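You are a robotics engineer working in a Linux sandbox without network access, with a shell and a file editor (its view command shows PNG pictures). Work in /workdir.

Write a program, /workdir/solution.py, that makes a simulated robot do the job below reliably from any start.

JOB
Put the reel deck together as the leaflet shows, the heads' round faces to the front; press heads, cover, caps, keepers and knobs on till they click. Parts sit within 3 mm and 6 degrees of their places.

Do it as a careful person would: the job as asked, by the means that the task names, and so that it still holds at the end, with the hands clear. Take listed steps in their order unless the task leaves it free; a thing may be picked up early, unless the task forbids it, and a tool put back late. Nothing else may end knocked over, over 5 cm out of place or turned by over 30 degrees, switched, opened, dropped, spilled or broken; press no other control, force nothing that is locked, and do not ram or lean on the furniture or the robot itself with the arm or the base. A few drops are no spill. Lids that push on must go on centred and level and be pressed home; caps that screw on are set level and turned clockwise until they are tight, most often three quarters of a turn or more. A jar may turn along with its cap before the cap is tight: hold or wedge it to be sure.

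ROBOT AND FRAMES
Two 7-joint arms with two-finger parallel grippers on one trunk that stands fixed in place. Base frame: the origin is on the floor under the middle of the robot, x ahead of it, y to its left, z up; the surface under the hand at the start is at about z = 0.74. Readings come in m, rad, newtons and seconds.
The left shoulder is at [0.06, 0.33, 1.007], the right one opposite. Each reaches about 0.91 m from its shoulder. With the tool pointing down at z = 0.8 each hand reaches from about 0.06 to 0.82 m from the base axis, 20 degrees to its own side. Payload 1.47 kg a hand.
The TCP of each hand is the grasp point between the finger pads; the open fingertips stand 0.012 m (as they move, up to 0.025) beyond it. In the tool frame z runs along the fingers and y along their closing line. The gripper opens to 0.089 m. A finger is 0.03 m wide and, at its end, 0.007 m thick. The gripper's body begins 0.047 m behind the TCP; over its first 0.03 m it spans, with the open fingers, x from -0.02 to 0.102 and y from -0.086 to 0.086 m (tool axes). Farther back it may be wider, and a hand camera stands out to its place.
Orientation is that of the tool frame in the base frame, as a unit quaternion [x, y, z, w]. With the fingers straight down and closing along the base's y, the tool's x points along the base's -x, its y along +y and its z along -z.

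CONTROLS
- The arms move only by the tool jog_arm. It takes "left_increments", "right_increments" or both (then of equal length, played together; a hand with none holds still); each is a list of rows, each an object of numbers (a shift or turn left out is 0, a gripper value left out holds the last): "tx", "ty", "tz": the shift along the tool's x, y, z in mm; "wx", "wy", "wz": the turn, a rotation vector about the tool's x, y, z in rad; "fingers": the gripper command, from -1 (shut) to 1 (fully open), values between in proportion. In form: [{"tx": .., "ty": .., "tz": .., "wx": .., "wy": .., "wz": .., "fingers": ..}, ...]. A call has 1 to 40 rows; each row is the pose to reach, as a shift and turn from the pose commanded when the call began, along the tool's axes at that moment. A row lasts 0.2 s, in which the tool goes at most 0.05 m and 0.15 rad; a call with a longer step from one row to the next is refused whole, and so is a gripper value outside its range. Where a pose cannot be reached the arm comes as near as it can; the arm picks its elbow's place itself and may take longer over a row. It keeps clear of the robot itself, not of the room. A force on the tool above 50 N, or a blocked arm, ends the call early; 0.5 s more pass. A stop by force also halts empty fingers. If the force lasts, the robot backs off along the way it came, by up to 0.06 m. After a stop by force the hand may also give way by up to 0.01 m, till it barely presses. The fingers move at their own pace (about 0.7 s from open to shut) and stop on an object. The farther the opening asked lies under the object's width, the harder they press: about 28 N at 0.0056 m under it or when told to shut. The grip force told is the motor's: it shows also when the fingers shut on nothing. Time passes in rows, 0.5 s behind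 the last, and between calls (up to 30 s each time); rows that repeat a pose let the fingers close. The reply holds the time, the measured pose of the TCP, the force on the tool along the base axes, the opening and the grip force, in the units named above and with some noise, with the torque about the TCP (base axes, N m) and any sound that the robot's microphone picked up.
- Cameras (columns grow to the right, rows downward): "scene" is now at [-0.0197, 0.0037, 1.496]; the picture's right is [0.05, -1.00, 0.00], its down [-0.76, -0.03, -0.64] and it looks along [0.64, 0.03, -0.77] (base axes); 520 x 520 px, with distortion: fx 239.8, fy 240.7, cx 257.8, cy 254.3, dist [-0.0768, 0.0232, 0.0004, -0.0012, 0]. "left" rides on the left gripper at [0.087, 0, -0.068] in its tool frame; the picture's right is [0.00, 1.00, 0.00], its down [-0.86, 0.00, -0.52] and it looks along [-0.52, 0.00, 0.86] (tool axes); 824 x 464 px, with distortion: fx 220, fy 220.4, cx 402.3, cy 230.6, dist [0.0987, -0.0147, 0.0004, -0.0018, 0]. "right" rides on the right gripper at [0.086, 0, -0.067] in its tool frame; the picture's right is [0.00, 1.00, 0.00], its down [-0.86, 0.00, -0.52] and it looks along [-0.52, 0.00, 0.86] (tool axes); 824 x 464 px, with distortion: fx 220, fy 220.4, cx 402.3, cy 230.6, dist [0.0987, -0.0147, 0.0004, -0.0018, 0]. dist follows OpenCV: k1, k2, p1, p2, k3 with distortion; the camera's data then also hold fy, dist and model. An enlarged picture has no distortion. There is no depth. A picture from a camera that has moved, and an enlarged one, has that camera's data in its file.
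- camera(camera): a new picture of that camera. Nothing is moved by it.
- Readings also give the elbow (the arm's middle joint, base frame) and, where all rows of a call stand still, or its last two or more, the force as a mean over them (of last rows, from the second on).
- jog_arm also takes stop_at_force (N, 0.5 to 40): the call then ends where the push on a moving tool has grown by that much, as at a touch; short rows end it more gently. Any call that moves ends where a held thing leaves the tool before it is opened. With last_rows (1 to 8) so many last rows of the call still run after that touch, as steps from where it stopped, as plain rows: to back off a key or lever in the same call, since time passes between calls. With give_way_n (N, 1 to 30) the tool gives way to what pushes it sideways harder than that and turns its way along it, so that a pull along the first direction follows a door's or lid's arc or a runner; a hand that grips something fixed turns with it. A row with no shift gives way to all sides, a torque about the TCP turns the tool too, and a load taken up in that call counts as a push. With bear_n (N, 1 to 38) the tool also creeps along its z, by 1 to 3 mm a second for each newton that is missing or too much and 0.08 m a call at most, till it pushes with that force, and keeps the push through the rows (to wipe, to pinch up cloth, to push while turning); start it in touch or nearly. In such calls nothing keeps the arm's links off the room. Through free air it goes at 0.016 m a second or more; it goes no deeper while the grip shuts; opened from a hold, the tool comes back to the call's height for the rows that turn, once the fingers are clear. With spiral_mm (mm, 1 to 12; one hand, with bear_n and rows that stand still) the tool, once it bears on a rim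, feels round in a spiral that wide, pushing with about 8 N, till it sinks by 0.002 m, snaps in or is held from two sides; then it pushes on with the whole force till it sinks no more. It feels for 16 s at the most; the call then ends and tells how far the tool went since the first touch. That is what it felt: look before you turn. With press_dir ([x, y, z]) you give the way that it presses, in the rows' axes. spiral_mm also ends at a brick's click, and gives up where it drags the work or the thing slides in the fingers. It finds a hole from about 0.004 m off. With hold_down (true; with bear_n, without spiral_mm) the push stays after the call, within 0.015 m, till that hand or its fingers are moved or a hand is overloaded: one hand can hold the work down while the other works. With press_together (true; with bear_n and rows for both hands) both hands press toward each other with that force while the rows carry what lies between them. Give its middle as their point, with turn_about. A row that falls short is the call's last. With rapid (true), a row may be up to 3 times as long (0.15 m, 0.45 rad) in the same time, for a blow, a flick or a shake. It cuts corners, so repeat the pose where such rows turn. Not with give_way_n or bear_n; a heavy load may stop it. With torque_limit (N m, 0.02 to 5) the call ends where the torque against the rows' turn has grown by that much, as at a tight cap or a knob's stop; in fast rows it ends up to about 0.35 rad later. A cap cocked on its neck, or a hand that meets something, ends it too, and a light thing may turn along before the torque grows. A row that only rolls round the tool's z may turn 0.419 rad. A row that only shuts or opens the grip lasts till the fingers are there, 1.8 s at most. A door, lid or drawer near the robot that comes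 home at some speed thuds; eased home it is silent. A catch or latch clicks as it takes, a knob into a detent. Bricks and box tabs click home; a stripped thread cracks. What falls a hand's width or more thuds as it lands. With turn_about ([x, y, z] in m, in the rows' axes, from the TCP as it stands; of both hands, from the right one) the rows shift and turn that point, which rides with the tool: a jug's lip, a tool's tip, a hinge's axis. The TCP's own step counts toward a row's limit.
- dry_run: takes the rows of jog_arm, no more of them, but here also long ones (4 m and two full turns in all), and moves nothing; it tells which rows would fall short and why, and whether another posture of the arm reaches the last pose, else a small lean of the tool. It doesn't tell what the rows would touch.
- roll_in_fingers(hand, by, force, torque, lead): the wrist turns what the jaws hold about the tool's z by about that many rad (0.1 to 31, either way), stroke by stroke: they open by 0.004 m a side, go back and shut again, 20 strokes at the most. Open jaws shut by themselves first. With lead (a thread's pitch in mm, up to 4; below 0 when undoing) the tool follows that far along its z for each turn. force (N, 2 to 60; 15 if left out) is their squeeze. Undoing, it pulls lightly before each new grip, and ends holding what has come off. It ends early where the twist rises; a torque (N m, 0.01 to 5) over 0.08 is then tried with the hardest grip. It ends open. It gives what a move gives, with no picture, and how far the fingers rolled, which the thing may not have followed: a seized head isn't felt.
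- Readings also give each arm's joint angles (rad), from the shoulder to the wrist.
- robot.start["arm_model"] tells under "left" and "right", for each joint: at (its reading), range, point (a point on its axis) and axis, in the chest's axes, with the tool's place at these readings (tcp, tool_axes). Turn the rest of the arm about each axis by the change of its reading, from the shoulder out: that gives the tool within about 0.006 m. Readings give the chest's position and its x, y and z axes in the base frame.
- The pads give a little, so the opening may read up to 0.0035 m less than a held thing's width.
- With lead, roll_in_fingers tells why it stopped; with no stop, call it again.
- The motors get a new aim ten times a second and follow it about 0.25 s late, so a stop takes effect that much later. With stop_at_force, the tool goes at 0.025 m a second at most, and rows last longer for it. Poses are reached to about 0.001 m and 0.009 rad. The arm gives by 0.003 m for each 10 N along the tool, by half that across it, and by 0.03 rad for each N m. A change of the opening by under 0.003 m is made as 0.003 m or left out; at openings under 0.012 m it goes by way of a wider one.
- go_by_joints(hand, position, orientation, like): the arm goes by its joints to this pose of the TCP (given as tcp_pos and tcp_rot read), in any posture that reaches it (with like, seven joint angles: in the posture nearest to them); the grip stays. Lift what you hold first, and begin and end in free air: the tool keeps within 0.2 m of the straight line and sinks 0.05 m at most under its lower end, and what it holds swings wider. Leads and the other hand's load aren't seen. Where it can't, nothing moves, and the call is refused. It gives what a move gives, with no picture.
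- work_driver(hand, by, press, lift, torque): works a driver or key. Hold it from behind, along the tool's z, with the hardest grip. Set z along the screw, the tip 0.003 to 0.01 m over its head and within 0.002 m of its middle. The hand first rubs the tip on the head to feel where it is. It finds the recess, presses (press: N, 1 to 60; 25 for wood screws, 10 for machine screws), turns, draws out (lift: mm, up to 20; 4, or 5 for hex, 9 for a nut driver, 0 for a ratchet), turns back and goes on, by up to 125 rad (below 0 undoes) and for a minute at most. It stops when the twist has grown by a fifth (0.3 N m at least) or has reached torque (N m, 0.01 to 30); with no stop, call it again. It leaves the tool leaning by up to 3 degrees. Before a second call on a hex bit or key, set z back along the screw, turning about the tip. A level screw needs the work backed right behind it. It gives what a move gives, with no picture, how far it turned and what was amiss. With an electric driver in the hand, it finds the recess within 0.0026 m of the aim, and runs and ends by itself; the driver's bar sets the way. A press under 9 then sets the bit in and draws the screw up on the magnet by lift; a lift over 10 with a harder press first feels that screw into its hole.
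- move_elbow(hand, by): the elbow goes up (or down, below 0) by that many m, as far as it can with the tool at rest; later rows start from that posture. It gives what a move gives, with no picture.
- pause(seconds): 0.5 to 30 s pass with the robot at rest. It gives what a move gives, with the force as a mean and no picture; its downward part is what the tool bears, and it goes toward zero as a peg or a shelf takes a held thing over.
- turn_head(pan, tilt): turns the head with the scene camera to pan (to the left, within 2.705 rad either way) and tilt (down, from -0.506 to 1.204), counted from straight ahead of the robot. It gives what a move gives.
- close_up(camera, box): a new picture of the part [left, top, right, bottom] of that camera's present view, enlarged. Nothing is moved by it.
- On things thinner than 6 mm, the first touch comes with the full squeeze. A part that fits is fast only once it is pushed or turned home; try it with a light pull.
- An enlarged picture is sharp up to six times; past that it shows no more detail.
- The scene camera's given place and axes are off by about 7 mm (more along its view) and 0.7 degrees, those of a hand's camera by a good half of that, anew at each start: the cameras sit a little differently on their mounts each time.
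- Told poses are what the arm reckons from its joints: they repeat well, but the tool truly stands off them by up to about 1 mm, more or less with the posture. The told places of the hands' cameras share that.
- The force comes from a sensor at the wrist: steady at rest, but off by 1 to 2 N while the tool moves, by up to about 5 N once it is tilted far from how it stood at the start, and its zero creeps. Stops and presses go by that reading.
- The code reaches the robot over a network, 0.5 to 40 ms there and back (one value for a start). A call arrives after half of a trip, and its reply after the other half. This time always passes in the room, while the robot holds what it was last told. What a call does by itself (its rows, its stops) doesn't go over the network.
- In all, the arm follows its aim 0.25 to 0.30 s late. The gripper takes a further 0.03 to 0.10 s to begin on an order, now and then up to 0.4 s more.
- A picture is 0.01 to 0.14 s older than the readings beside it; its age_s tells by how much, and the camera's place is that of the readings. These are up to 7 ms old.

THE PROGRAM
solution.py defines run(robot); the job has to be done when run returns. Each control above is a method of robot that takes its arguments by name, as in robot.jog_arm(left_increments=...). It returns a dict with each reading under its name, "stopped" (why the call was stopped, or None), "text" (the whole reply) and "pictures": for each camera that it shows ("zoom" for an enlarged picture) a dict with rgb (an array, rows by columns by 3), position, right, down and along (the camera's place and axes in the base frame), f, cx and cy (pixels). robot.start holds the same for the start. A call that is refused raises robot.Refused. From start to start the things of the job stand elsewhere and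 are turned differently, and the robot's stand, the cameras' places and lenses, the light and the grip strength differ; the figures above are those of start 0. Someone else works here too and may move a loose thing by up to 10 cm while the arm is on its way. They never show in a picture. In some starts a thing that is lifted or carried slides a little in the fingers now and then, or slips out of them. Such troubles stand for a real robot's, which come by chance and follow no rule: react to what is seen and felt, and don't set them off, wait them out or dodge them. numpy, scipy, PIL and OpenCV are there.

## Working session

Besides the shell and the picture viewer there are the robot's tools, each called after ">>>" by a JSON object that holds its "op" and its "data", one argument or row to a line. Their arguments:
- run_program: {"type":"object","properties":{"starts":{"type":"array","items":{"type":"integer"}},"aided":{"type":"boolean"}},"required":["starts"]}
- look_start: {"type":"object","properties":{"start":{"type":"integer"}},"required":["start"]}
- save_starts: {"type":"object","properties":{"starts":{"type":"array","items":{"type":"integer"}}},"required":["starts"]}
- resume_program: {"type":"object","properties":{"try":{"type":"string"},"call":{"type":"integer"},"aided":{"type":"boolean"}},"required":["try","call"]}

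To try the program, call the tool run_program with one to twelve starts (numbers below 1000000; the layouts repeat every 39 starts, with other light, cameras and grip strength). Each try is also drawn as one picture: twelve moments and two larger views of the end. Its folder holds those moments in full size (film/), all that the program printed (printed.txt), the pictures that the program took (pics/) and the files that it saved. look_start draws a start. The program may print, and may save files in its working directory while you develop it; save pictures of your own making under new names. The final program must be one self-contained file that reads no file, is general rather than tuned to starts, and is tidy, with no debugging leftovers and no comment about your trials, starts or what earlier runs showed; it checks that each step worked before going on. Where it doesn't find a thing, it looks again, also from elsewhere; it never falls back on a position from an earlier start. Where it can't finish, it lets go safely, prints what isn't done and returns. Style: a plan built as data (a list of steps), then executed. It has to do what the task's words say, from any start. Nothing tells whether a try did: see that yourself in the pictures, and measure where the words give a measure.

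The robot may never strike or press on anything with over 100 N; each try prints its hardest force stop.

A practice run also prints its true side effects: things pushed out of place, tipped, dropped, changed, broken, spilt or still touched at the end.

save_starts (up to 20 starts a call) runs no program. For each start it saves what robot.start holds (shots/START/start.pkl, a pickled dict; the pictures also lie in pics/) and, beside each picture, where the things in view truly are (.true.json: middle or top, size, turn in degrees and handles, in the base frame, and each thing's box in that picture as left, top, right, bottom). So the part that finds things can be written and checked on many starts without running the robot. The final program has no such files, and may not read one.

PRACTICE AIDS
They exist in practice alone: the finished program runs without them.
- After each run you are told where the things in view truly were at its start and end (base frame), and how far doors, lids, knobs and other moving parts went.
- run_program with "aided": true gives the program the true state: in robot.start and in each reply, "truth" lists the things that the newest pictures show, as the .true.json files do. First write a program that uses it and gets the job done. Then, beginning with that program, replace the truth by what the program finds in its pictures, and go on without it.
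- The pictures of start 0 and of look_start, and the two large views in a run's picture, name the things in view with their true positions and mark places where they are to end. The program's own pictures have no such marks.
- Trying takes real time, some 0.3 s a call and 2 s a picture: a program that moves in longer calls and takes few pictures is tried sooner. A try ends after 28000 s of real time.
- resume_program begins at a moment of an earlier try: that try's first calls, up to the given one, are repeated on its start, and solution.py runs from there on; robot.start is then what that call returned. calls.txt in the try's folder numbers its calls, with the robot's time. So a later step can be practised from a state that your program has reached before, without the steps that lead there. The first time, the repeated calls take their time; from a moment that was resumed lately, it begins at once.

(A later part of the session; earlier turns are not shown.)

```bash
cd /workdir && cat src/50_bench.py
```

```text
# ---------------------------------------------------------------- finding parts in pictures

class Thing:
    """A part at a pose, and how well the pictures bore that out."""

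    def __init__(self, part, pose, score=1.):
        self.part, self.pose, self.score = part, pose, score

    @property
    def middle(self):
        return apply(self.pose, UP * self.part.height / 2)

    @property
    def tilt(self):
        return min(angle(self.pose[:3, 2], UP * side) for side in ((1, -1) if self.part in REVERSIBLE else (1,)))

    @property
    def on_bevel(self):
        return self.part in HEADS and np.abs(self.pose[2, :2]).min() > 0.42

    def lookalikes(self):
        """The thing itself, and turned in the ways that are easily taken for it."""
        part = self.part
        spins = range(45, 360, 45) if self.tilt > 45 else range(90, 360, 90)
        turns = [turn(z=a) for a in spins if part in HEADS] + [turn(x=180)] * (part in (CAP, KEEPER, KNOB))
        return [self] + [Thing(part, self.pose @ shift(z=part.height / 2) @ T @ shift(z=-part.height / 2)) for T in turns]

    def overlaps(self, other):
        return np.linalg.norm((self.middle - other.middle)[:2]) < 0.4 * (self.part.width + other.part.width)


def rests(part):
    """The ways in which a part may stand, lean or lie, as turns."""
    if part.round:
        tilts = (0, 10, 22) if part in REELS else (0, 15, 30, 180) if part is PLATTER else (0, 30, 90, 150, 180)
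        return [turn(z=a) @ turn(y=tilt) for tilt in tilts for a in range(0, 360, {0: 360, 90: 20}.get(tilt % 180, 45))]
    if part is COVER:
        return [turn(z=a) @ turn(y=tilt) for tilt in (0, 55, -55) for a in range(0, 180, 10 if tilt else 5)]
    downs = [np.eye(4), turn(x=180)] + [turn(y=-90) @ turn(z=a) for a in HEAD_FLATS]
    return [turn(z=a) @ down for down in downs for a in range(0, 360, 15)]


def set_on(part, axes, point):
    """The pose with these axes whose middle is over a point and whose lowest spot is level with it."""
    middle = axes[:3, 2] * part.height / 2
    return placed(axes, point - [middle[0], middle[1], (part.shape.skin @ axes[2, :3]).min()])


def blobs(picture, part, scale):
    """Pixels at which a patch of the part's paints and size shows, the clearest first."""
    share = picture.paints({'hub'} if part in REELS else set(part.shape.paint) - {'any', 'brass'})
    sigma = 0.33 * scale * (60 if part is COVER else part.width)
    stands_out = cv2.GaussianBlur(share, (0, 0), sigma) - cv2.GaussianBlur(share, (0, 0), 2 * sigma)
    peak = stands_out == cv2.dilate(stands_out, np.ones((2 * int(sigma) + 3,) * 2, np.uint8))
    v, u = np.nonzero(peak & (stands_out > 0.1))
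    return np.c_[u, v][np.argsort(-stands_out[v, u])]


def agreement(picture, part, pose):
    """How well a picture shows the part at a pose: its edges and paints, in the open, with no more of them around."""
    picture, shape = picture.coarse(pose[:3, 3], 0.4), part.shape
    points = apply(pose, shape.point[shape.seen_edges(apply(inv(pose), picture.pose[:3, 3]))])
    corners = cv2.convexHull(np.float32(picture.project(points)))[:, 0]
    hull = np.concatenate([corners + t * (np.roll(corners, 1, 0) - corners) for t in (0, 0.33, 0.67)])
    ring = hull + unit(hull - hull.mean(0)) * 3.5 * picture.scale(pose[:3, 3])
    paints, counts = np.unique(shape.paint[shape.paint != 'any'], return_counts=True)
    spill = 0 if part in REELS else picture.at(picture.paint(paints[counts.argmax()]), ring).mean()
    return picture.match(shape, pose, samples=300)[0] * (1 - 0.4 * spill) * (0.7 + 0.3 * picture.shows(points).mean())


def rated(pictures, part, pose):
    thing = Thing(part, pose, np.mean([agreement(picture, part, pose) for picture in pictures]))
    thing.score *= 1 if thing.tilt < 10 else 0.96
    return thing


def examine(picture, part, point, keep=4, spread_up=0.1):
    """The likeliest ways in which the part rests near a point of the ground, as far as one picture tells."""
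    grain = 2.5 if part.shape.radius > 40 else 1.
    offsets = grid(30 if part is COVER else 5 + 0.15 * part.width, 1.4 * grain)
    poses = [set_on(part, axes, point) for axes in rests(part)]
    found = [fit_pose([picture], part.shape, pose, np.array([2, 1.5, 1, 0.7]) * grain, (3, 3, spread_up, 12, 12, 12))[0]
             for score, pose in search(picture.coarse(point, grain), part.shape, poses, offsets, keep) if score > 0.35]
    return sorted((rated([picture], part, pose) for pose in found), key=lambda thing: -thing.score)


def in_fingers(picture, part, pose):
    """The pose of a held part that was last known at a pose; since then it may have slid down and tipped."""
    across, middle = picture.hand[:3, 1], apply(pose, UP * part.height / 2)
    down = unit(across[2] * across - UP)
    ways, reaches = np.array([down, np.cross(across, down), across]), (2, 1.5, 1, 0.6, 0.4, 0.4)

    def slid(x):
        return shift(*middle + x[:3] @ ways) @ turn(*x[3] * across) @ shift(*-middle) @ pose

    def oddness(x):
        return np.abs(x) @ (0.002, 0.02, 0, 0.004)

    rough, guesses = picture.coarse(middle, 0.7), []
    for tipped in range(-24, 25, 6):
        slides = np.array(list(product(range(-3, 21), range(-7, 8), [0.], [tipped])))
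        scores = rough.match(part.shape, slid(slides[0] * (0, 0, 0, 1)), slides[:, :3] @ ways) - oddness(slides)
        guesses.append((scores.max(), slides[scores.argmax()]))
    finds = [(fit_pose([picture], part.shape, pose, reaches, (2, 2, 0.15, 0.8, 0.8, 2))[0], 0.08)]
    for _, guess in sorted(guesses, key=lambda guess: -guess[0])[:3]:
        change, _ = fit(lambda x: [(picture, picture.pose, part.shape, slid(guess + x))], (2, 0.6, 0.7, 2), reaches)
        finds.append((slid(guess + change), -oddness(guess + change)))
    gains = [agreement(picture, part, T) + bonus for T, bonus in finds]  #D
    log('load', *['%.2f%s%d' % (g, (apply(T, UP * part.height / 2) - middle).round(1).tolist(), turn_of(T @ inv(pose)) @ across) for g, (T, _) in zip(gains, finds)], 'SLID' * int(np.argmax(gains) > 0))  #D
    return max(finds, key=lambda find: agreement(picture, part, find[0]) + find[1])[0]


def plate_colour(pictures, deck):
    spots = apply(deck, grid(95, 10))
    return np.median(np.concatenate([p.read(p.rgb, spots[p.shows(spots)]) for p in pictures]), axis=0)


def find_deck(picture):
    """The deck's pose in a wide picture of the table, or None."""
    pixels = picture.rgb.reshape(-1, 3)
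    picture.white = np.float32(np.median(pixels[pixels.min(1) >= np.percentile(pixels.min(1), 90)], axis=0))
    middle = np.array([650, 0, DECK_TOP])
    poses = [shift(*middle) @ turn(z=a) for a in range(0, 180, 4)]
    _, case = search(picture.coarse(middle, 5), CASE, poses, grid(240, 6))[0]
    case, _ = fit_pose([picture], CASE, case, (8, 6, 4, 3, 2), (10, 10, 0.1, 0.1, 0.1, 5))
    ways = [fit_pose([picture], DECK, case @ turn(z=a), (4, 3, 2, 2), (5, 5, 0.1, 0.1, 0.1, 2))[0] for a in (0, 180)]
    scores = [picture.match(DECK, pose, samples=600)[0] for pose in ways]
    return ways[np.argmax(scores)] if max(scores) > 0.42 else None


def align(pictures, deck, fix, sigma):
    """The camera's pose in its told one and the deck's pose that suit views from all round, and how well they do."""
    def scene(x):
        return [(picture, picture.told @ moved(fix, x), DECK, moved(deck, x[6:])) for picture in pictures]

    def misses(x):
        return np.concatenate([x / sigma] + [
            (picture.pixels(apply(inv(camera) @ pose, marks)) - goal).ravel() / picture.scale(deck[:3, 3]) / 2
            for (picture, camera, _, pose), goal in zip(scene(x), goals)])

    x, _ = fit(scene, sigma, (10, 8, 6, 5, 4, 3))
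    poses, supports = zip(*[fit_pose([picture], DECK, pose, (3, 2, 1.5, 1, 0.7, 0.5, 0.5), (2, 2, 2, 0.5, 0.5, 0.5))
                            for picture, _, _, pose in scene(x)])
    marks = np.array(list(product((-90, 0, 60), (-120, 0, 120), (0, 30))))
    goals = [picture.project(apply(pose, marks)) for picture, pose in zip(pictures, poses)]
    x = least_squares(misses, x, loss='soft_l1', f_scale=0.5).x
    log('cal', pictures[0].camera.name, x, np.array(supports), 2 * misses(x)[12:].std())  #D
    return moved(fix, x), moved(deck, x[6:]), np.mean(supports)


# ---------------------------------------------------------------- the bench

ORIGIN = shift(600, 0, DECK_TOP)


class Relief:
    """Heights over the table, on a grid."""
    CELL, CORNER, SIZE = 1.5, np.float32([150, -900]), (640, 1200)

    def __init__(self, z=TABLE):
        self.z = np.full(self.SIZE, z, np.float32)

    def cells(self, points):
        return np.clip((points[..., :2] - self.CORNER) / self.CELL + 0.5, 0, np.float32(self.SIZE) - 1).astype(np.int32)

    def points(self, mask, z):
        return np.c_[np.argwhere(mask) * self.CELL + self.CORNER, np.full(np.count_nonzero(mask), z)]

    def at(self, points):
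        cells = self.cells(points)
        return self.z[cells[..., 0], cells[..., 1]]

    def add(self, points):
        """Raises the ground under the hull of the points to the highest of them."""
        cells = self.cells(points)
        (a, b), (c, d) = cells.min(0), cells.max(0) + 1
        block = np.zeros((c - a, d - b), np.float32)
        hull = cv2.convexHull((cells - (a, b))[:, ::-1].astype(np.int32))
        cv2.fillConvexPoly(block, hull, float(points[:, 2].max()))
        self.z[a:c, b:d] = np.maximum(self.z[a:c, b:d], block)
        return self

    def grown(self, margin):
        size = 2 * int(round(margin / self.CELL)) + 1
        return Relief(cv2.dilate(self.z, cv2.getStructuringElement(cv2.MORPH_ELLIPSE, (size, size))))

    def under(self, poses, points):
        """For each pose, how far the lowest of the points that ride on it stays over the ground."""
        poses, points = np.float32(poses), np.float32(points)
        return np.concatenate([np.zeros(0)] + [
            (world[..., 2] - self.at(world)).min(1) for some in np.array_split(poses, 1 + len(poses) // 500)
            for world in [points @ some[:, :3, :3].transpose(0, 2, 1) + some[:, None, :3, 3]]])


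def level_patch(length, width, at):
    """The cells of an oblong on the table."""
    return Relief(0).add(np.c_[oblong(length, width, at[:2]), np.ones(4)]).z > 0


@cache
def deck_tops(steps):
    """The heights of a deck that stands at ORIGIN, with the parts of these steps on it and without its pins."""
    relief = Relief()
    for shape, seat in [(CASE, (0, 0, 0))] + [(step.part.shape, step.seat) for step in steps]:
        for solid in shape.solids:
            relief.add(apply(ORIGIN, solid + seat))
    return relief


class Bench:
    """What is known of the table: the deck, the trays, the leaflet, and the loose and the mounted parts."""
    FRONT, BACK, SIDE = -212, 300, 600

    def __init__(self, deck):
        self.deck, self.loose, self.done, self.doubted = deck, [], [], []
        self.ground, self.rails = Relief(), Relief()
        self.middle = np.r_[deck[:2, 3] - [30, 0], TRAY]
        self.leaflet = shift(*self.middle + [205, 0, TABLE - TRAY]) @ turn(y=-74)
        self.tiles = self.middle + [(x, y, 0) for y in (460, 230, 0, -230, -460) for x in (-85, 150)]

    def mounted(self, deck):
        return [(step.part.shape, deck @ shift(*step.seat)) for step in self.done]

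    def known(self, but=None):
        """The deck and all parts but one, as (shape, pose)."""
        return ([(CASE, self.deck), (DECK, self.deck)] + self.mounted(self.deck)
                + [(thing.part.shape, thing.pose) for thing in self.loose if thing is not but])

    def relief(self, but=None):
        relief = Relief(np.maximum(self.ground.z, self.rails.z))
        for shape, pose in self.known(but):
            for solid in shape.solids:
                relief.add(apply(pose, solid))
        for rise in range(0, 306, 25):
            edge = apply(self.leaflet, [(rise, -204, 8), (rise, 204, 8)])
            relief.add(np.r_[edge, edge + [200, 0, 25]])
        return relief

    def on_deck(self, points):
        return (np.abs(apply(inv(self.deck), points)[..., :2]) < (110, 150)).all(-1)

    def floor(self, points):
        """The height of the table, tray, plate or broad mounted part under points."""
        wanted = [step.part for step in PLAN[len(self.done):]]
        tops = deck_tops(tuple(step for step in self.done if step.part.shape.radius > 25 and step.part not in wanted))
        return np.maximum(self.ground.at(points), tops.at(apply(ORIGIN @ inv(self.deck), points)))

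    def foot(self, thing):
        return np.r_[thing.middle[:2], self.floor(thing.middle)]

    def painted(self, picture, paint, mask, z):
        """In which cells of a mask a paint shows at a height, and which cells the picture shows at all."""
        points = self.ground.points(mask, z)
        there, seen = np.zeros((2, *Relief.SIZE), np.uint8)
        seen[mask] = picture.shows(points)
        there[mask] = picture.read(picture.paint(paint), points) > 0.5
        return cv2.morphologyEx(there & seen, cv2.MORPH_OPEN, np.ones((3, 3))), seen > 0

    def find_furniture(self, wide, pictures):
        """Enters the trays by their red mats, and the leaflet that stands behind them."""
        mats = np.max([self.painted(picture, 'mat', level_patch(240, 280, tile), TRAY)[0]
                       for picture, tile in zip(pictures, self.tiles)], axis=0)
        _, label, stats, _ = cv2.connectedComponentsWithStats(mats)
        self.ground, trays = Relief(), []
        for k in 1 + np.argsort(-stats[1:, cv2.CC_STAT_AREA])[:2]:
            middle, size, slant = cv2.minAreaRect(np.float32(self.ground.points(label == k, 0)[:, :2]))
            trays.append(np.c_[cv2.boxPoints((middle, np.add(size, 12), slant)), [TRAY] * 4])
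            self.ground.add(trays[-1])
        if len(trays) == 2:
            self.middle = np.mean(trays, axis=(0, 1))
        foot = self.middle + [205, 0, TABLE - TRAY]
        poses = [shift(*foot) @ turn(z=a) @ turn(y=-74) for a in range(-6, 7, 2)]
        rough = wide.behind([(CASE, self.deck)], foot, 400).coarse(foot, 3)
        _, self.leaflet = search(rough, LEAFLET, poses, grid(70, 3) * [0.15, 1, 0])[0]

    def find_rails(self, picture, centre, size):
        """Enters the wooden rails that a picture shows on the trays."""
        inside = (cv2.erode(self.ground.z, np.ones((19, 19))) > TABLE) & level_patch(size, size, centre)
        there, seen = self.painted(picture.behind(self.known(), centre, size), 'wood', inside, TRAY + 10)
        self.rails.z[seen] = np.where(there[seen], TRAY + 10, TABLE)

    def spots(self, picture, part, centre, radius, known):
        """Points of the ground near a centre on which the part may lie, by the patches of its paints."""
        rough = picture.behind(known, centre, radius).coarse(centre, 1.5)
        pixels, rise = blobs(rough, part, rough.scale(centre))[:40], 0.6 * part.height
        points = rough.on_level(pixels, TRAY + rise)
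        points = np.where(self.ground.at(points)[:, None] < TRAY, rough.on_level(pixels, TABLE + rise), points)
        levels = np.unique(np.maximum(self.floor(self.deck[:3, 3] + grid(150, 5)), DECK_TOP))
        points = np.stack([points] + [rough.on_level(pixels, level + rise) for level in levels], 1).reshape(-1, 3)
        points = points[np.abs(self.floor(points) + rise - points[:, 2] - 4.5) < 5.5]
        x, y, _ = (points - self.middle).T
        along, across, off = apply(inv(self.leaflet), points).T
        on_table = (x > self.FRONT) & (x < self.BACK) & (np.abs(y) < self.SIDE) & ((np.abs(across) > 208) | (off > 6))
        near = np.linalg.norm((points - centre)[:, :2], axis=1) < radius
        return points[near & on_table & rough.shows(points)] - UP * rise

    def survey(self, pictures, centres, wanted):
        """Finds the wanted parts anew in pictures around these centres: the large ones first, then the small."""
        former, self.loose = self.loose, []
        for large in (True, False):
            parts = [part for part in wanted if (part.shape.radius > 25) == large]
            known, finds = self.known(), []
            for (k, picture), part in product(enumerate(pictures), [part for part in KIT if part in parts]):
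                points = np.array([self.foot(thing) for thing in former if thing.part is part]).reshape(-1, 3)
                points = np.r_[points, self.spots(picture, part, centres[k], 230, known)]
                far = np.linalg.norm(points[:, None, :2] - centres[:, :2], axis=2)
                for point in points[far[:, k] < far.min(1) + 20][:10]:
                    finds += examine(picture.behind(known, point, part.shape.radius), part, point, 3)[:1]
            self.loose += self.assign(finds, parts)

    def assign(self, finds, parts):
        """Shares the finds out among the parts, at most one to a place."""
        taken = Relief()
        for thing in self.loose:
            taken.add(apply(thing.pose, thing.part.shape.point))
        for thing in finds:
            thing.score -= 0.1 * self.on_deck(thing.middle) + 0.25 * (taken.at(thing.middle) > TABLE)
            thing.score -= 0.15 * sum(other.part is thing.part and other.overlaps(thing) for other in self.doubted)
        places = []
        for thing in sorted(finds, key=lambda thing: -thing.score):
            place = next((place for place in places if place[0].overlaps(thing)), None)
            if place:
                place.append(thing)
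            else:
                places.append([thing])
        table = [[next((thing for thing in place if thing.part is part), None) for part in parts] for place in places]
        gain = [max(thing.score - 0.38, 0) if thing else 0 for row in table for thing in row]
        gain = np.reshape(gain, (len(places), len(parts)))
        return [table[i][j] for i, j in zip(*linear_sum_assignment(gain, maximize=True)) if gain[i, j] > 0]

    def recognise(self, picture, thing, radius):
        """The likeliest poses of a loose part in a close picture of where it was thought to be."""
        part, known = thing.part, self.known(but=thing)
        points = [self.foot(thing), *self.spots(picture, part, thing.middle, radius, known)[:3]]
        finds = [find for point in points
                 for find in examine(picture.behind(known, point, part.shape.radius), part, point, 6, 4)]
        finds.sort(key=lambda find: 0.001 * np.linalg.norm(find.middle - thing.middle) - find.score)
        return [find for find in finds if find.overlaps(finds[0])][:6]

    def sound(self, first, second, thing, guess):
        """The guess, moved along the line of sight of the first picture to where the second one shows it."""
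        ray = unit(first.pose[:3, 3] - guess.middle)
        rough = second.behind(self.known(but=thing), guess.middle, 60).coarse(guess.middle, 1)
        steps = np.arange(-6, 25.)
        scores = rough.match(guess.part.shape, guess.pose, steps[:, None] * ray) - 0.004 * np.abs(steps)
        return Thing(guess.part, shift(*steps[scores.argmax()] * ray) @ guess.pose, guess.score)

    def refine(self, pictures, thing, guesses):
        """The best of the guesses at a loose part, once fitted to all the pictures."""
        part, finds = thing.part, []
        for picture in pictures:
            picture.behind(self.known(but=thing), guesses[0].middle, part.shape.radius)
        for guess in guesses[0].lookalikes() + guesses[1:]:
            pose, _ = fit_pose(pictures, part.shape, guess.pose, (3, 2, 1.5, 1, 0.6, 0.4, 0.4), (4, 4, 5, 12, 12, 12))
            finds.append(rated(pictures, part, pose))
        return max(finds, key=lambda find: find.score)

    def on_flat(self, thing):
        """Whether there is no step in the ground under a thing or right beside it."""
        heights = self.floor(thing.middle + grid(thing.part.shape.radius + 3, 3))
        return heights.min() == heights.max() < DECK_TOP

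    def levelled(self, thing):
        """The thing set square on the ground, if it nearly is so."""
        part, pose = thing.part, thing.pose
        axes = [UP, -UP] + [turn(z=a)[:3, 0] for a in HEAD_FLATS if part in HEADS]
        axis = max((pose[:3, :3] @ axis for axis in axes), key=lambda axis: axis[2])
        if angle(axis, UP) < (7 if self.on_flat(thing) else 2.5):
            pose = placed(swing(axis, UP) @ pose, thing.middle) @ shift(z=-part.height / 2)
        afloat = apply(pose, part.shape.skin)[:, 2].min() - self.floor(thing.middle)
        if -3 < afloat < (0 if part in HEADS and thing.tilt < 45 else 3):
            pose = shift(z=-afloat) @ pose
        return Thing(part, pose, thing.score)

    def update_near(self, picture, thing, radius):
        """Enters more exactly what a close picture shows around a thing."""
        for other in self.loose:
            if other is not thing and picture.shows(other.middle[None], 30)[0]:
                picture.behind(self.known(but=other), other.middle, other.part.shape.radius)
                finds = examine(picture, other.part, self.foot(other), 3, 2)
                if finds and finds[0].score > 0.55:
                    other.pose = self.levelled(finds[0]).pose
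        self.find_rails(picture, thing.middle, 2 * radius)
```

```bash
cd /workdir && cat src/60_plan.py
```

```text
# ---------------------------------------------------------------- planning how to hold and move a part

GAP = 3.

# hold: the tool in the part's frame; start, end: the part's poses; lift: how far over its end it is let go.
Move = namedtuple('Move', 'arm hold opening start end lift mounts')


def box_points(low, high):
    x, y, z = (np.linspace(a, b, 2 + int((b - a) / 14)) for a, b in zip(low, high))
    points = np.stack(np.meshgrid(x, y, z), -1).reshape(-1, 3)
    return points[((points == low) | (points == high)).any(1)]


@cache
def hand_points(width, gap=GAP):
    """Points on the fingers, as they close in on something that wide, and on the rest of the hand."""
    tip, side = fingertip(width), width / 2 + gap
    knuckle = 50 + 0.81 * side

    def plate(half, end, ys):
        rim = [(x, end) for x in np.linspace(-half, half, 9)] + [(x, end - d) for x in (half, -half) for d in range(4, 40, 4)]
        return [(x, y, z) for x, z in rim for y in ys]

    finger = plate(15.3, tip, (side - gap + 1, side + 2.5, side + 6.6)) + plate(9, tip - 8.5, (side + 9.5, side + 12.3))
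    finger += [(x, side + 12 + t * (knuckle - side - 12), tip - 22 - t * (tip + 16))
               for x in (-9, 0, 9) for t in np.linspace(0, 1, 12)]
    body = [box_points((-25, -knuckle, -70), (33, knuckle, -46)), box_points((33, -13, -97), (105, 13, -63)),
            box_points((-57, -20, -118), (-30, 20, -79))]
    body += [[(45 * np.cos(a), 45 * np.sin(a), z) for a in np.arange(10) * np.pi / 5] for z in range(-240, -80, 30)]
    return np.r_[finger, np.multiply(finger, (1, -1, 1))], np.concatenate(body)


def span(part, pose):
    """The middle and the width of a part's grip zone along y."""
    low, high = part.zone
    endwise = abs(pose[1, 2]) > 0.7
    y = apply(pose, [point for point in part.shape.point if endwise or low < point[2] - 0.5 < high])[:, 1]
    return (y.max() + y.min()) / 2, np.ptp(y)


@cache
def holds(part, bevels):
    """The ways to hold a part: the tool's poses in its frame, their tilts, and how weak each hold is."""
    tip, (low, high), found = fingertip(part.width), part.zone, []
    flats = {0: (0,)} if part.round else {90: (-12, 0, 12)}
    if part in HEADS:
        flats = {0: (-3, 9), 180: (3, -9), **{yaw: (0,) for yaw in (90, 270) + (47, 133, 227, 313) * bevels}}
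    for yaw, across in flats.items():
        contact = apply(turn(z=yaw), [(u, 0, z) for u in across for z in np.arange(low, high + 0.1, 0.5)])
        for tilt in range(-30, 31, 10) if part.shape.radius > 40 else range(-180, 180, 10):
            axes = placed(tool(yaw, tilt), UP * (low + high) / 2)
            axes = axes @ shift(y=span(part, inv(axes))[0])
            x, _, z = apply(inv(axes), contact).T
            for side in (0,) if part is COVER else (0, 4, -4, 8, -8, 11, -11, 14, -14):
                for depth in np.arange(-6, min(12.5, z.max() + 4), 1.5):
                    covered = contact[(np.abs(x - side) < 14.3) & (z < depth - 1)]
                    pose = axes @ shift(side, 0, depth - tip)
                    length = np.ptp(covered[:, 2]) if len(covered) else 0
                    corners = apply(pose, [(15.3, 0, tip), (-15.3, 0, tip)])
                    if length >= 3.5 and (part not in REELS or corners[:, 2].min() > 13):
                        found.append((pose, tilt, 7 / length + 0.03 * abs(side) + 0.15 * (yaw % 180 > 0) + (yaw % 90 > 0)))
    return tuple(map(np.array, zip(*found)))


@cache
def end_holds(part):
    """The ways to hold a small part that lies by its two ends, in the same form."""
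    ways = product([0] if part.round else range(0, 360, 15), (90, -90), (0, 8, -8), (2, 4, 6))
    found = [(shift(z=part.height / 2) @ turn(z=spin) @ turn(x=side) @ shift(x, 0, depth - fingertip(part.height)),
              0, 2 / depth + 0.03 * abs(x)) for spin, side, x, depth in ways]
    return tuple(map(np.array, zip(*found)))


def likenesses(part):
    """The turns after which a part looks and fits the same."""
    spins = [turn(z=a) for a in range(0, 360, 15 if part.round else 180 if part is COVER else 360)]
    flips = [shift(z=part.height) @ turn(x=180) @ spin for spin in spins if part in REVERSIBLE]
    return np.array(spins + flips)


class Planner:
    """Chooses arm, hold and way for a loose part, by way of stops on the table where it has to be turned over."""
    STOP = 3.

    def __init__(self, bench, arms, thing, shake=0., gap=GAP, endwise=False):
        part = thing.part
        self.bench, self.arms, self.thing, self.part, self.shake, self.gap = bench, arms, thing, part, shake, gap
        self.holds, self.tilts, self.weakness = end_holds(part) if endwise else holds(part, bool(thing.on_bevel))
        self.width = part.height if endwise else part.width + 3 * thing.on_bevel
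        self.relief = bench.relief(but=thing)
        self.tight, self.soft, self.wide = (self.relief.grown(margin) for margin in (1.5, 5, 11))

    def strains(self, hands):
        """For each arm, how hard it is to bring the hand to each pose."""
        if not len(hands):
            return np.zeros((len(self.arms), 0))
        keys = np.rint(np.c_[hands[:, :3, 3] / 30, hands[:, :3, 0] * 9, hands[:, :3, 2] * 9])
        _, first, which = np.unique(keys, axis=0, return_index=True, return_inverse=True)
        return np.array([arm.ease(hands[first], self.wide)[which.ravel()] for arm in self.arms])

    def costs(self, poses, slack=0.):
        """The cost of each hold at each pose of the part, by arm, and the lift (up to slack) that clears the hand."""
        finger, body = hand_points(self.width, self.gap)
        upward = np.einsum('pk,hkj->phj', poses[:, 2, :3], self.holds[:, :3, :3])
        i, h = np.nonzero((upward[..., 2] < -0.45) & (np.abs(upward[..., 1]) < (0.05 if slack else 0.55)))
        hands, need = poses[i] @ self.holds[h], np.zeros(len(i))
        for relief, points, margin in ((self.tight, finger[:27:8], 1), (self.wide, body, 5), (self.tight, finger, 1)):
            need = np.maximum(need, margin - relief.under(hands, points))
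            i, h, hands, need = (values[need <= slack] for values in (i, h, hands, need))
        hands[:, 2, 3] += need
        cramped = (np.clip(2 - self.soft.under(hands, finger), 0, 4) * 0.35
                   + np.clip(20 - self.wide.under(hands, body), 0, 15) * 0.05)
        askew = 0.4 * (1 + hands[:, 2, 2]) + 4 * np.abs(hands[:, 2, 1])
        cost, lift = np.full((len(self.arms), len(poses), len(self.holds)), np.inf), np.zeros(upward.shape[:2])
        whim = self.shake * (np.random.rand(len(poses))[i] + np.random.rand(36)[self.tilts[h] // 10])
        cost[:, i, h], lift[i, h] = cramped + askew + 0.3 * need + whim + self.strains(hands), need
        return cost, lift

    def free_spots(self):
        """Roomy spots on flat ground: one before the deck, and one on the part's side of it."""
        bench = self.bench
        flat = (self.relief.z == bench.ground.z) & (bench.ground.grown(3).z == bench.ground.z)
        flat &= level_patch(330, 960, bench.middle - [35, 0, 0])
        room = cv2.distanceTransform(np.uint8(flat), cv2.DIST_L2, 5)[flat] * Relief.CELL
        points = bench.ground.points(flat, 0)
        points[:, 2] = bench.ground.z[flat]
        side = bench.middle[1] + 300 * np.sign(self.thing.middle[1] - bench.middle[1])
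        return [points[np.argmax(np.minimum(room, 70) - 0.1 * np.abs(points[:, 1] - y) - 0.02 * points[:, 0])]
                for y in (bench.middle[1], side)]

    def stops(self):
        """Poses in which the part may rest at a stop, which of them are alike, and the ways to leave it in each."""
        part, resting, leaving = self.part, [], []
        ways, fallen = [np.eye(4)], part in HEADS and self.thing.tilt > 45
        if part.round or fallen:
            ways += [turn(y=90), turn(y=-90)]
        if fallen and abs(self.thing.pose[2, 1]) > 0.42:
            flat = min(HEAD_FLATS, key=lambda a: angle(turn(z=-a)[:3, 0], self.thing.pose[2, :3]))
            ways.append(turn(y=-90) @ turn(z=flat))
        for spot, way, a in product(self.free_spots(), ways, range(0, 360, 30)):
            for short in (0, 10, -10, 20, -20) if part.round and part.width < 30 else (0,):
                risk = 0.04 * abs(short) + (part.round and way[2, 2] < 0.5 and spot[2] < TRAY)
                leaving.append((set_on(part, turn(z=a) @ turn(y=short) @ way, spot), len(resting), risk))
            resting.append(set_on(part, turn(z=a) @ way, spot))
        resting = np.array(resting)
        keys = np.rint(np.c_[resting[:, :3, 3], resting[:, :3, 2] * 20, resting[:, :3, 0] * 20 * (not part.round)])
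        return resting, np.unique(keys, axis=0, return_inverse=True)[1].ravel(), tuple(map(np.array, zip(*leaving)))

    def picks(self):
        """The part's present pose under each of its likenesses, and the cost of each hold at these."""
        start = self.thing.pose
        starts = (start @ turn(z=heading(start[2, :3])) if self.part.round else start) @ likenesses(self.part)
        return starts, self.costs(starts)[0] + self.weakness + [[[0.8 * arm.parked]] for arm in self.arms]

    def cheapest(self, starts, pick, ends, onward, lift, seats):
        """The cheapest move from one of the starts to one of the ends, of which so many are seats; or None."""
        total = pick.min(1) + onward.min(1)
        a, h = np.unravel_index(total.argmin(), total.shape)
        end = onward[a, :, h].argmin()
        if np.isfinite(total[a, h]):
            return Move(self.arms[a], self.holds[h], self.width + 2 * self.gap, starts[pick[a, :, h].argmin()],
                        ends[end], lift[end, h], end < seats)

    def aside(self):
        """The best move that only takes the part out of the way, or None."""
        ends, _, risk = self.stops()[2]
        leave, lift = self.costs(ends, 0.2)
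        return self.cheapest(*self.picks(), ends, leave + (risk + 2 - 2 * ends[:, 2, 2])[:, None], lift, 0)

    def best(self, step):
        """The best next move for a step, or None."""
        part, (starts, pick) = self.part, self.picks()
        seats = self.bench.deck @ shift(*step.seat) @ likenesses(part)
        ends = seats
        put, lift = self.costs(seats, 0. if part.clicks else min(step.entry - step.seat[2] - part.height / 2, 14.))
        onward = mount = put + 0.015 * np.abs(self.tilts) + 0.25 * np.maximum(np.abs(self.tilts - 5) - 30, 0)
        doubt = 0 if self.thing.tilt < 1 else self.STOP * (0.5 if part.shape.radius > 25 else 2)
        if (pick.min(1) + mount.min(1)).min() + doubt > 2 * self.STOP:
            resting, alike, (leaving, target, risk) = self.stops()
            again = self.costs(resting)[0] + self.weakness
            leave, raised = self.costs(leaving, 4. if part.round else 0.2)
            ends, lift = np.r_[seats, leaving], np.r_[lift, raised]
            for _ in range(2):
                rest = (again + onward.min(1)[:, None]).min((0, 2))
                rest = np.array([rest[alike == kind].min() for kind in alike])
                onward = np.concatenate([mount, leave + (self.STOP + risk + rest[target])[:, None]], 1)
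        onward[:, :len(seats)] += doubt
        return self.cheapest(starts, pick, ends, onward, lift, len(seats))
```

```bash
cd /workdir && sed -n 1,270p src/70_work.py
```

```text
# ---------------------------------------------------------------- doing the job

class Cornered(Setback):
    """The hands cannot get at a part."""


class Mover:
    """Takes the hands about over the bench; `load` is the part in the hand, at its pose in the tool's frame."""
    HOVER = 19

    def __init__(self, rig):
        self.rig, self.arms, self.bench, self.load = rig, rig.arms, None, None

    def bulk(self, arm):
        """Points on the hand and on its load."""
        finger, body = hand_points(10 * int(arm.width / 10))
        points = [finger[::3], body]
        if self.load:
            points.append(apply(self.load.pose, self.load.part.shape.skin[::3]))
        return np.concatenate(points)

    def park(self, arm):
        if not arm.parked:
            self.cross(arm, arm.home)

    def travel(self, arm, goal, width=None):
        for other in self.arms:
            if other is not arm:
                self.park(other)
        if not (self.load and self.carry(arm, goal)):
            self.cross(arm, goal, width)

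    def carry(self, arm, goal):
        """Takes the load gently and low over the bench, where a fall would do no harm; tells whether it could."""
        chain, start, relief = arm.chain, arm.aim, self.bench.relief().grown(12)
        relief.z = np.maximum(relief.z, TRAY + 13)
        (last,), (strain,) = chain.solve(goal)
        count = 2 + int(max(apart(start, goal)[0] / 20, np.degrees(np.abs(last - arm.joints).max()) / 6.5))
        postures = np.linspace(arm.joints, last, count)
        way = chain.forward(postures)[0]
        way[:, :3, 3] = np.linspace(start, goal, count)[:, :3, 3]
        heights = maximum_filter1d(way[:, 2, 3] + self.HOVER - relief.under(way, self.bulk(arm)), 3)
        way[:, 2, 3] = np.minimum(np.maximum.accumulate(heights), np.maximum.accumulate(heights[::-1])[::-1])
        strains = chain.strain(*chain.refine(way, postures, 12))
        log('carry', count, way[:, 2, 3].round(), strains.max())  #D
        if max(strain, strains.max()) > 6:
            return False
        arm.jog(*way, goal, step=25)
        return arm.is_at(goal, 6)

    def cross(self, arm, goal, width=None):
        """Goes straight to a near pose, and else up, across by the joints at the lowest safe height, and down."""
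        chain, start, points, relief = arm.chain, arm.aim, self.bulk(arm), self.bench.relief().grown(10)
        (last,), (strain,) = chain.solve(goal)
        if not np.isfinite(strain):
            raise Setback(f'the {arm.side} arm cannot reach where it should go')
        far, turned_by = apart(start, goal)
        if far < 130 and turned_by < 40 and np.abs(last - arm.joints).max() < 1:
            if relief.under(between(start, goal, 8), points).min() > 4:
                return arm.jog(goal, width=width)
        up, over = (shift(z=max(0, 8 - relief.under([T], points)[0])) @ T for T in (start, goal))
        for back, level in product((0, 70, 140), np.arange(min(up[2, 3], over[2, 3]), 1130, 15)):
            leave, arrive = (shift(-back, 0, max(0, level - T[2, 3])) @ T for T in (up, over))
            if relief.under(between(up, leave, 6) + between(over, arrive, 6), points).min() < 6:
                continue
            ends, miss = chain.refine(np.array([leave, arrive]), [arm.joints, last])
            if miss.max() < 1 and ends[:, 3].min() > 0.5:
                if relief.under(chain.forward(np.linspace(*ends, 25))[0], points).min() > 20:
                    if apart(start, leave)[0] > 1 or width:
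                        arm.jog(up, leave, width=width)
                    arm.swing_to(ends[1])
                    return arm.jog(over, goal) if apart(arrive, goal)[0] > 1 else None
        raise Setback(f'the {arm.side} hand has no free way')

    def view(self, arm, points, distance, tilt=20, yaw=None, width=None):
        """A picture of the points by a hand's camera, from as near to this tilt and yaw as is free."""
        point, relief = np.mean(points, axis=0), self.bench.relief().grown(11)
        yaws, tilts = np.array(list(product(range(0, 360, 15), range(-20, 61, 10)))).T
        hands = np.array([arm.facing(point, distance, tool(*way)) for way in zip(yaws, tilts)])
        off_yaw = np.abs((yaws - (heading(arm.pose[:, 0]) if yaw is None else yaw) + 180) % 360 - 180)
        cost = arm.ease(hands, relief) + np.abs(tilts - tilt) / 20 + off_yaw / (300 if yaw is None else 30)
        cost[relief.under(hands, self.bulk(arm)) < 25] = np.inf
        sight = point + np.linspace(0.2, 1, 20)[:, None] * ((hands @ arm.mount)[:, None, :3, 3] - point)
        cost += 3 * (sight[..., 2] < relief.at(sight)).any(1)
        if not np.isfinite(cost.min()):
            raise Setback(f'the {arm.side} hand cannot look there')
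        self.travel(arm, hands[cost.argmin()], width)
        return arm.look(points)


class Scout(Mover):
    """Finds the deck and the parts, and learns how the cameras sit on their mounts."""
    HEAD_TURNS = ((0, 0.85), (0.25, 0.95), (-0.25, 0.95))
    DECK_VIEWS = ((100, 10), (50, 40), (-20, 25), (-90, 10), (-160, 5))

    def overview(self, points):
        return self.rig.scene.take(Camera.told(self.rig.scene.lens), points)

    def tile_views(self):
        return [self.overview(tile + np.c_[oblong(250, 290), np.zeros(4)]) for tile in self.bench.tiles]

    def see_deck(self):
        """A wide picture of the table, and the deck's pose in it."""
        for head in (None, *self.HEAD_TURNS):
            if head:
                self.rig.call('turn_head', pan=head[0], tilt=head[1])
                self.rig.scene.lens = self.rig.call('camera', camera='scene')['pictures']['scene']
            wide = self.overview(np.c_[oblong(520, 760, (650, 0)), [DECK_TOP] * 4])
            deck = find_deck(wide)
            if deck is not None:
                return wide, deck
        raise Setback('the deck is not to be seen')

    def calibrate(self, arm):
        """Finds the deck in views from all round, and the first time also how the hand's camera sits."""
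        deck, camera = self.bench.deck, arm.camera
        corners = apply(deck, np.c_[oblong(200, 290, (-15, 0)), np.zeros(4)])
        pictures = [self.view(arm, corners, 250, tilt, arm.sign * yaw) for yaw, tilt in self.DECK_VIEWS]
        if not camera.calibrated:
            camera.white = plate_colour(pictures, deck)
        for picture in pictures:
            picture.behind(self.bench.mounted(deck), deck[:3, 3], 200).white = np.float32(camera.white)
        seen = [search(picture.coarse(deck[:3, 3], 2), DECK, [deck], grid(30, 2))[0][1] for picture in pictures]
        deck = shift(*np.mean(seen, axis=0)[:2, 3], DECK_TOP) @ turn(z=heading(deck[:, 0]))
        sigma = np.r_[np.repeat([6, 1], 3) * (0.01 if camera.calibrated else 1), 6, 6, 0.02, 0.03, 0.03, 1]
        fix, deck, support = align(pictures, deck, camera.fix, sigma)
        log('deck', pz(deck))  #D
        if support < 0.25:
            raise Setback(f'the {arm.side} camera does not make out the deck')
        camera.fix, camera.calibrated, arm.deck, self.bench.deck = fix, True, deck, deck

    def prepare(self):
        for arm in self.arms:
            if self.bench:
                self.park(arm)
            else:
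                arm.swing_to(arm.chain.solve(arm.home)[0][0])
        wide, deck = self.see_deck()
        self.bench, scene = Bench(deck), self.rig.scene
        scene.white = plate_colour([wide], deck)
        tiles = self.tile_views()
        self.bench.find_furniture(wide, tiles)
        for arm in self.arms:
            self.calibrate(arm)
        central, deck = [wide, *tiles[2:8]], self.bench.deck
        x, _ = fit(lambda x: [(picture, picture.told @ moved(np.eye(4), x), DECK, deck) for picture in central],
                   (5, 5, 8, 1, 1, 1), (25, 18, 12, 8, 6, 4, 3, 2, 1.5, 1, 1))
        log('scene', x, _)  #D
        scene.fix = moved(np.eye(4), x)
        for picture in (wide, *tiles):
            picture.pose = picture.told @ scene.fix
        self.bench.find_furniture(wide, tiles)
        self.survey(tiles)

    def survey(self, tiles=None):
        """Finds all parts that are not mounted yet with the scene camera."""
        bench = self.bench
        if not tiles:
            for arm in self.arms:
                self.park(arm)
            tiles = self.tile_views()
            if any(arm.deck is None for arm in self.arms):
                with suppress(Setback):
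                    deck = self.see_deck()[1]
                    bench.deck = deck @ turn(z=180 * (deck[:3, 0] @ bench.deck[:3, 0] < 0))
            for arm in self.arms:
                if arm.deck is None:
                    self.calibrate(arm)
        bench.survey(tiles, bench.tiles, [step.part for step in PLAN[len(bench.done):]])
        for picture, tile in zip(tiles, bench.tiles):
            bench.find_rails(picture, tile, 270)
        log('survey', pz(bench.deck), *['\n      %s %.2f t%d %s' % (t.part.name, t.score, t.tilt, t.middle.round()) for t in bench.loose])  #D

    def comb(self, part):
        """Looks for a part with the hands' cameras, which see where the scene camera doesn't."""
        bench, finds = self.bench, []
        for centre in bench.tiles:
            with suppress(Setback):
                picture = self.view(self.arms[int(centre[1] < 0)], around(centre, 150), 300)
                known = bench.known()
                for point in bench.spots(picture, part, centre, 170, known)[:8]:
                    finds += examine(picture.behind(known, point, part.shape.radius), part, point)[:1]
        bench.loose += bench.assign(finds, [part])

    def locate(self, step):
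        """The loose parts that would do for a step, the nearest first."""
        for look in (lambda: None, self.survey, lambda: self.comb(step.part)):
            look()
            things = [thing for thing in self.bench.loose if thing.part is step.part]
            if things:
                return sorted(things, key=lambda thing: np.linalg.norm(thing.middle - apply(self.bench.deck, step.seat)))
        raise Setback(f'no {step.part.name} is to be seen')

    def study(self, thing):
        """Looks at a loose part from close by and enters how it lies; gives the pictures."""
        bench, part = self.bench, thing.part
        side = thing.middle[1] - bench.middle[1] + sum(100 * arm.sign for arm in self.arms if not arm.parked)
        arm, radius = self.arms[int(side < 0)], max(70, part.shape.radius + 25)
        pictures = [self.view(arm, around(thing.middle, radius), 120 + radius, width=part.width + 2 * GAP)]
        guesses = bench.recognise(pictures[0], thing, radius)
        log('guesses', *['%.2f/%d' % (g.score, g.tilt) for g in guesses])  #D
        if guesses and guesses[0].score > 0.45:
            first = guesses[0]
            if first.tilt > 7 or not bench.on_flat(first):
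                end_on = heading(first.pose[:, 2]) if part in HEADS and first.tilt > 45 else None
                points = around(first.middle, part.shape.radius + 25)
                pictures.append(self.view(arm, points, 110 + radius, -10, end_on))
                if bench.on_deck(first.middle):
                    guesses = [bench.sound(*pictures, thing, guess) for guess in guesses]
            found = bench.refine(pictures, thing, guesses)
            rivals = [other for kind in (HEADS, REELS) if part in kind for other in kind]
            log('study', found.score, found.tilt, found.middle, found.middle - thing.middle, np.array([rated(pictures, r, found.pose).score for r in rivals]), truth(self.rig, part, found.pose))  #D
            if found.score > max([0.5] + [rated(pictures, rival, found.pose).score - 0.03 for rival in rivals]):
                thing.pose, thing.score = bench.levelled(found).pose, found.score
                bench.update_near(pictures[0], thing, radius)
                return pictures
        bench.doubted.append(thing)
        raise Setback(f'the {part.name} is not where it was seen')


class Fitter(Scout):
    """Picks the parts up, turns them over where needed, and mounts them."""
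    SETBACKS, STOPS, SPIRALS = 8, 12, (2.5, 3.5, 5)

    def __init__(self, rig):
        super().__init__(rig)
        self.move, self.grip = None, 0.

    def hand_at(self, pose, rise=0.):
        """The tool's pose that has the load so far over a pose."""
        return shift(z=rise) @ pose @ inv(self.load.pose)

    def height_over(self, pose):
        return (self.move.arm.pose - self.hand_at(pose))[2, 3]

    def holding(self):
        return self.load is not None and self.move.arm.width > 5

    def check_load(self):
        if abs(self.move.arm.width - self.grip) > 3:
            raise Setback(f'the {self.load.part.name} is no longer held as it was')

    def approach(self, thing, choose, shake):
        """Brings a hand over a part, till a last look bears the chosen move out; gives it and the way out."""
        part, pictures = thing.part, self.study(thing)
        for _ in range(3):
            planner = partial(Planner, self.bench, self.arms, thing, shake)
            move = choose(planner(GAP)) or choose(planner(GAP / 2))
            if not move and part.shape.radius < 25:
                move = planner(GAP / 2, endwise=True).aside()
            if not move:
                dump(self.bench, thing)  #D
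                raise Cornered(f'there is no way to take the {part.name} to its place')
            arm, grasp = move.arm, move.start @ move.hold
            log('plan', arm.side, desc(grasp), '->', desc(move.end @ move.hold), 'hold', move.hold[:3, 3], 'lift', move.lift, move.mounts)  #D
            tips = apply(grasp, hand_points(part.width)[0])
            rise = apply(thing.pose, part.shape.skin)[:, 2].max() - tips[:, 2].min()
            back = unit(UP - grasp[2, 1] * grasp[:3, 1])
            self.travel(arm, shift(*back * (rise + 18)) @ grasp, move.opening)
            picture = arm.look(around(thing.middle, part.shape.radius + 12))
            pictures = [p for p in pictures if p.camera is arm.camera] + [picture]
            seen = self.bench.refine(pictures, thing, [Thing(part, move.start)])
            log('hover', rated([picture], part, seen.pose).score, seen.tilt, seen.middle - thing.middle, pz(self.bench.levelled(seen).pose @ inv(move.start))[3:])  #D
            if rated([picture], part, seen.pose).score < 0.3:
                pictures = self.study(thing)
                continue
            thing.pose = self.bench.levelled(seen).pose
            far, turned_by = apart(thing.pose @ shift(z=part.height / 2), move.start @ shift(z=part.height / 2))
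```

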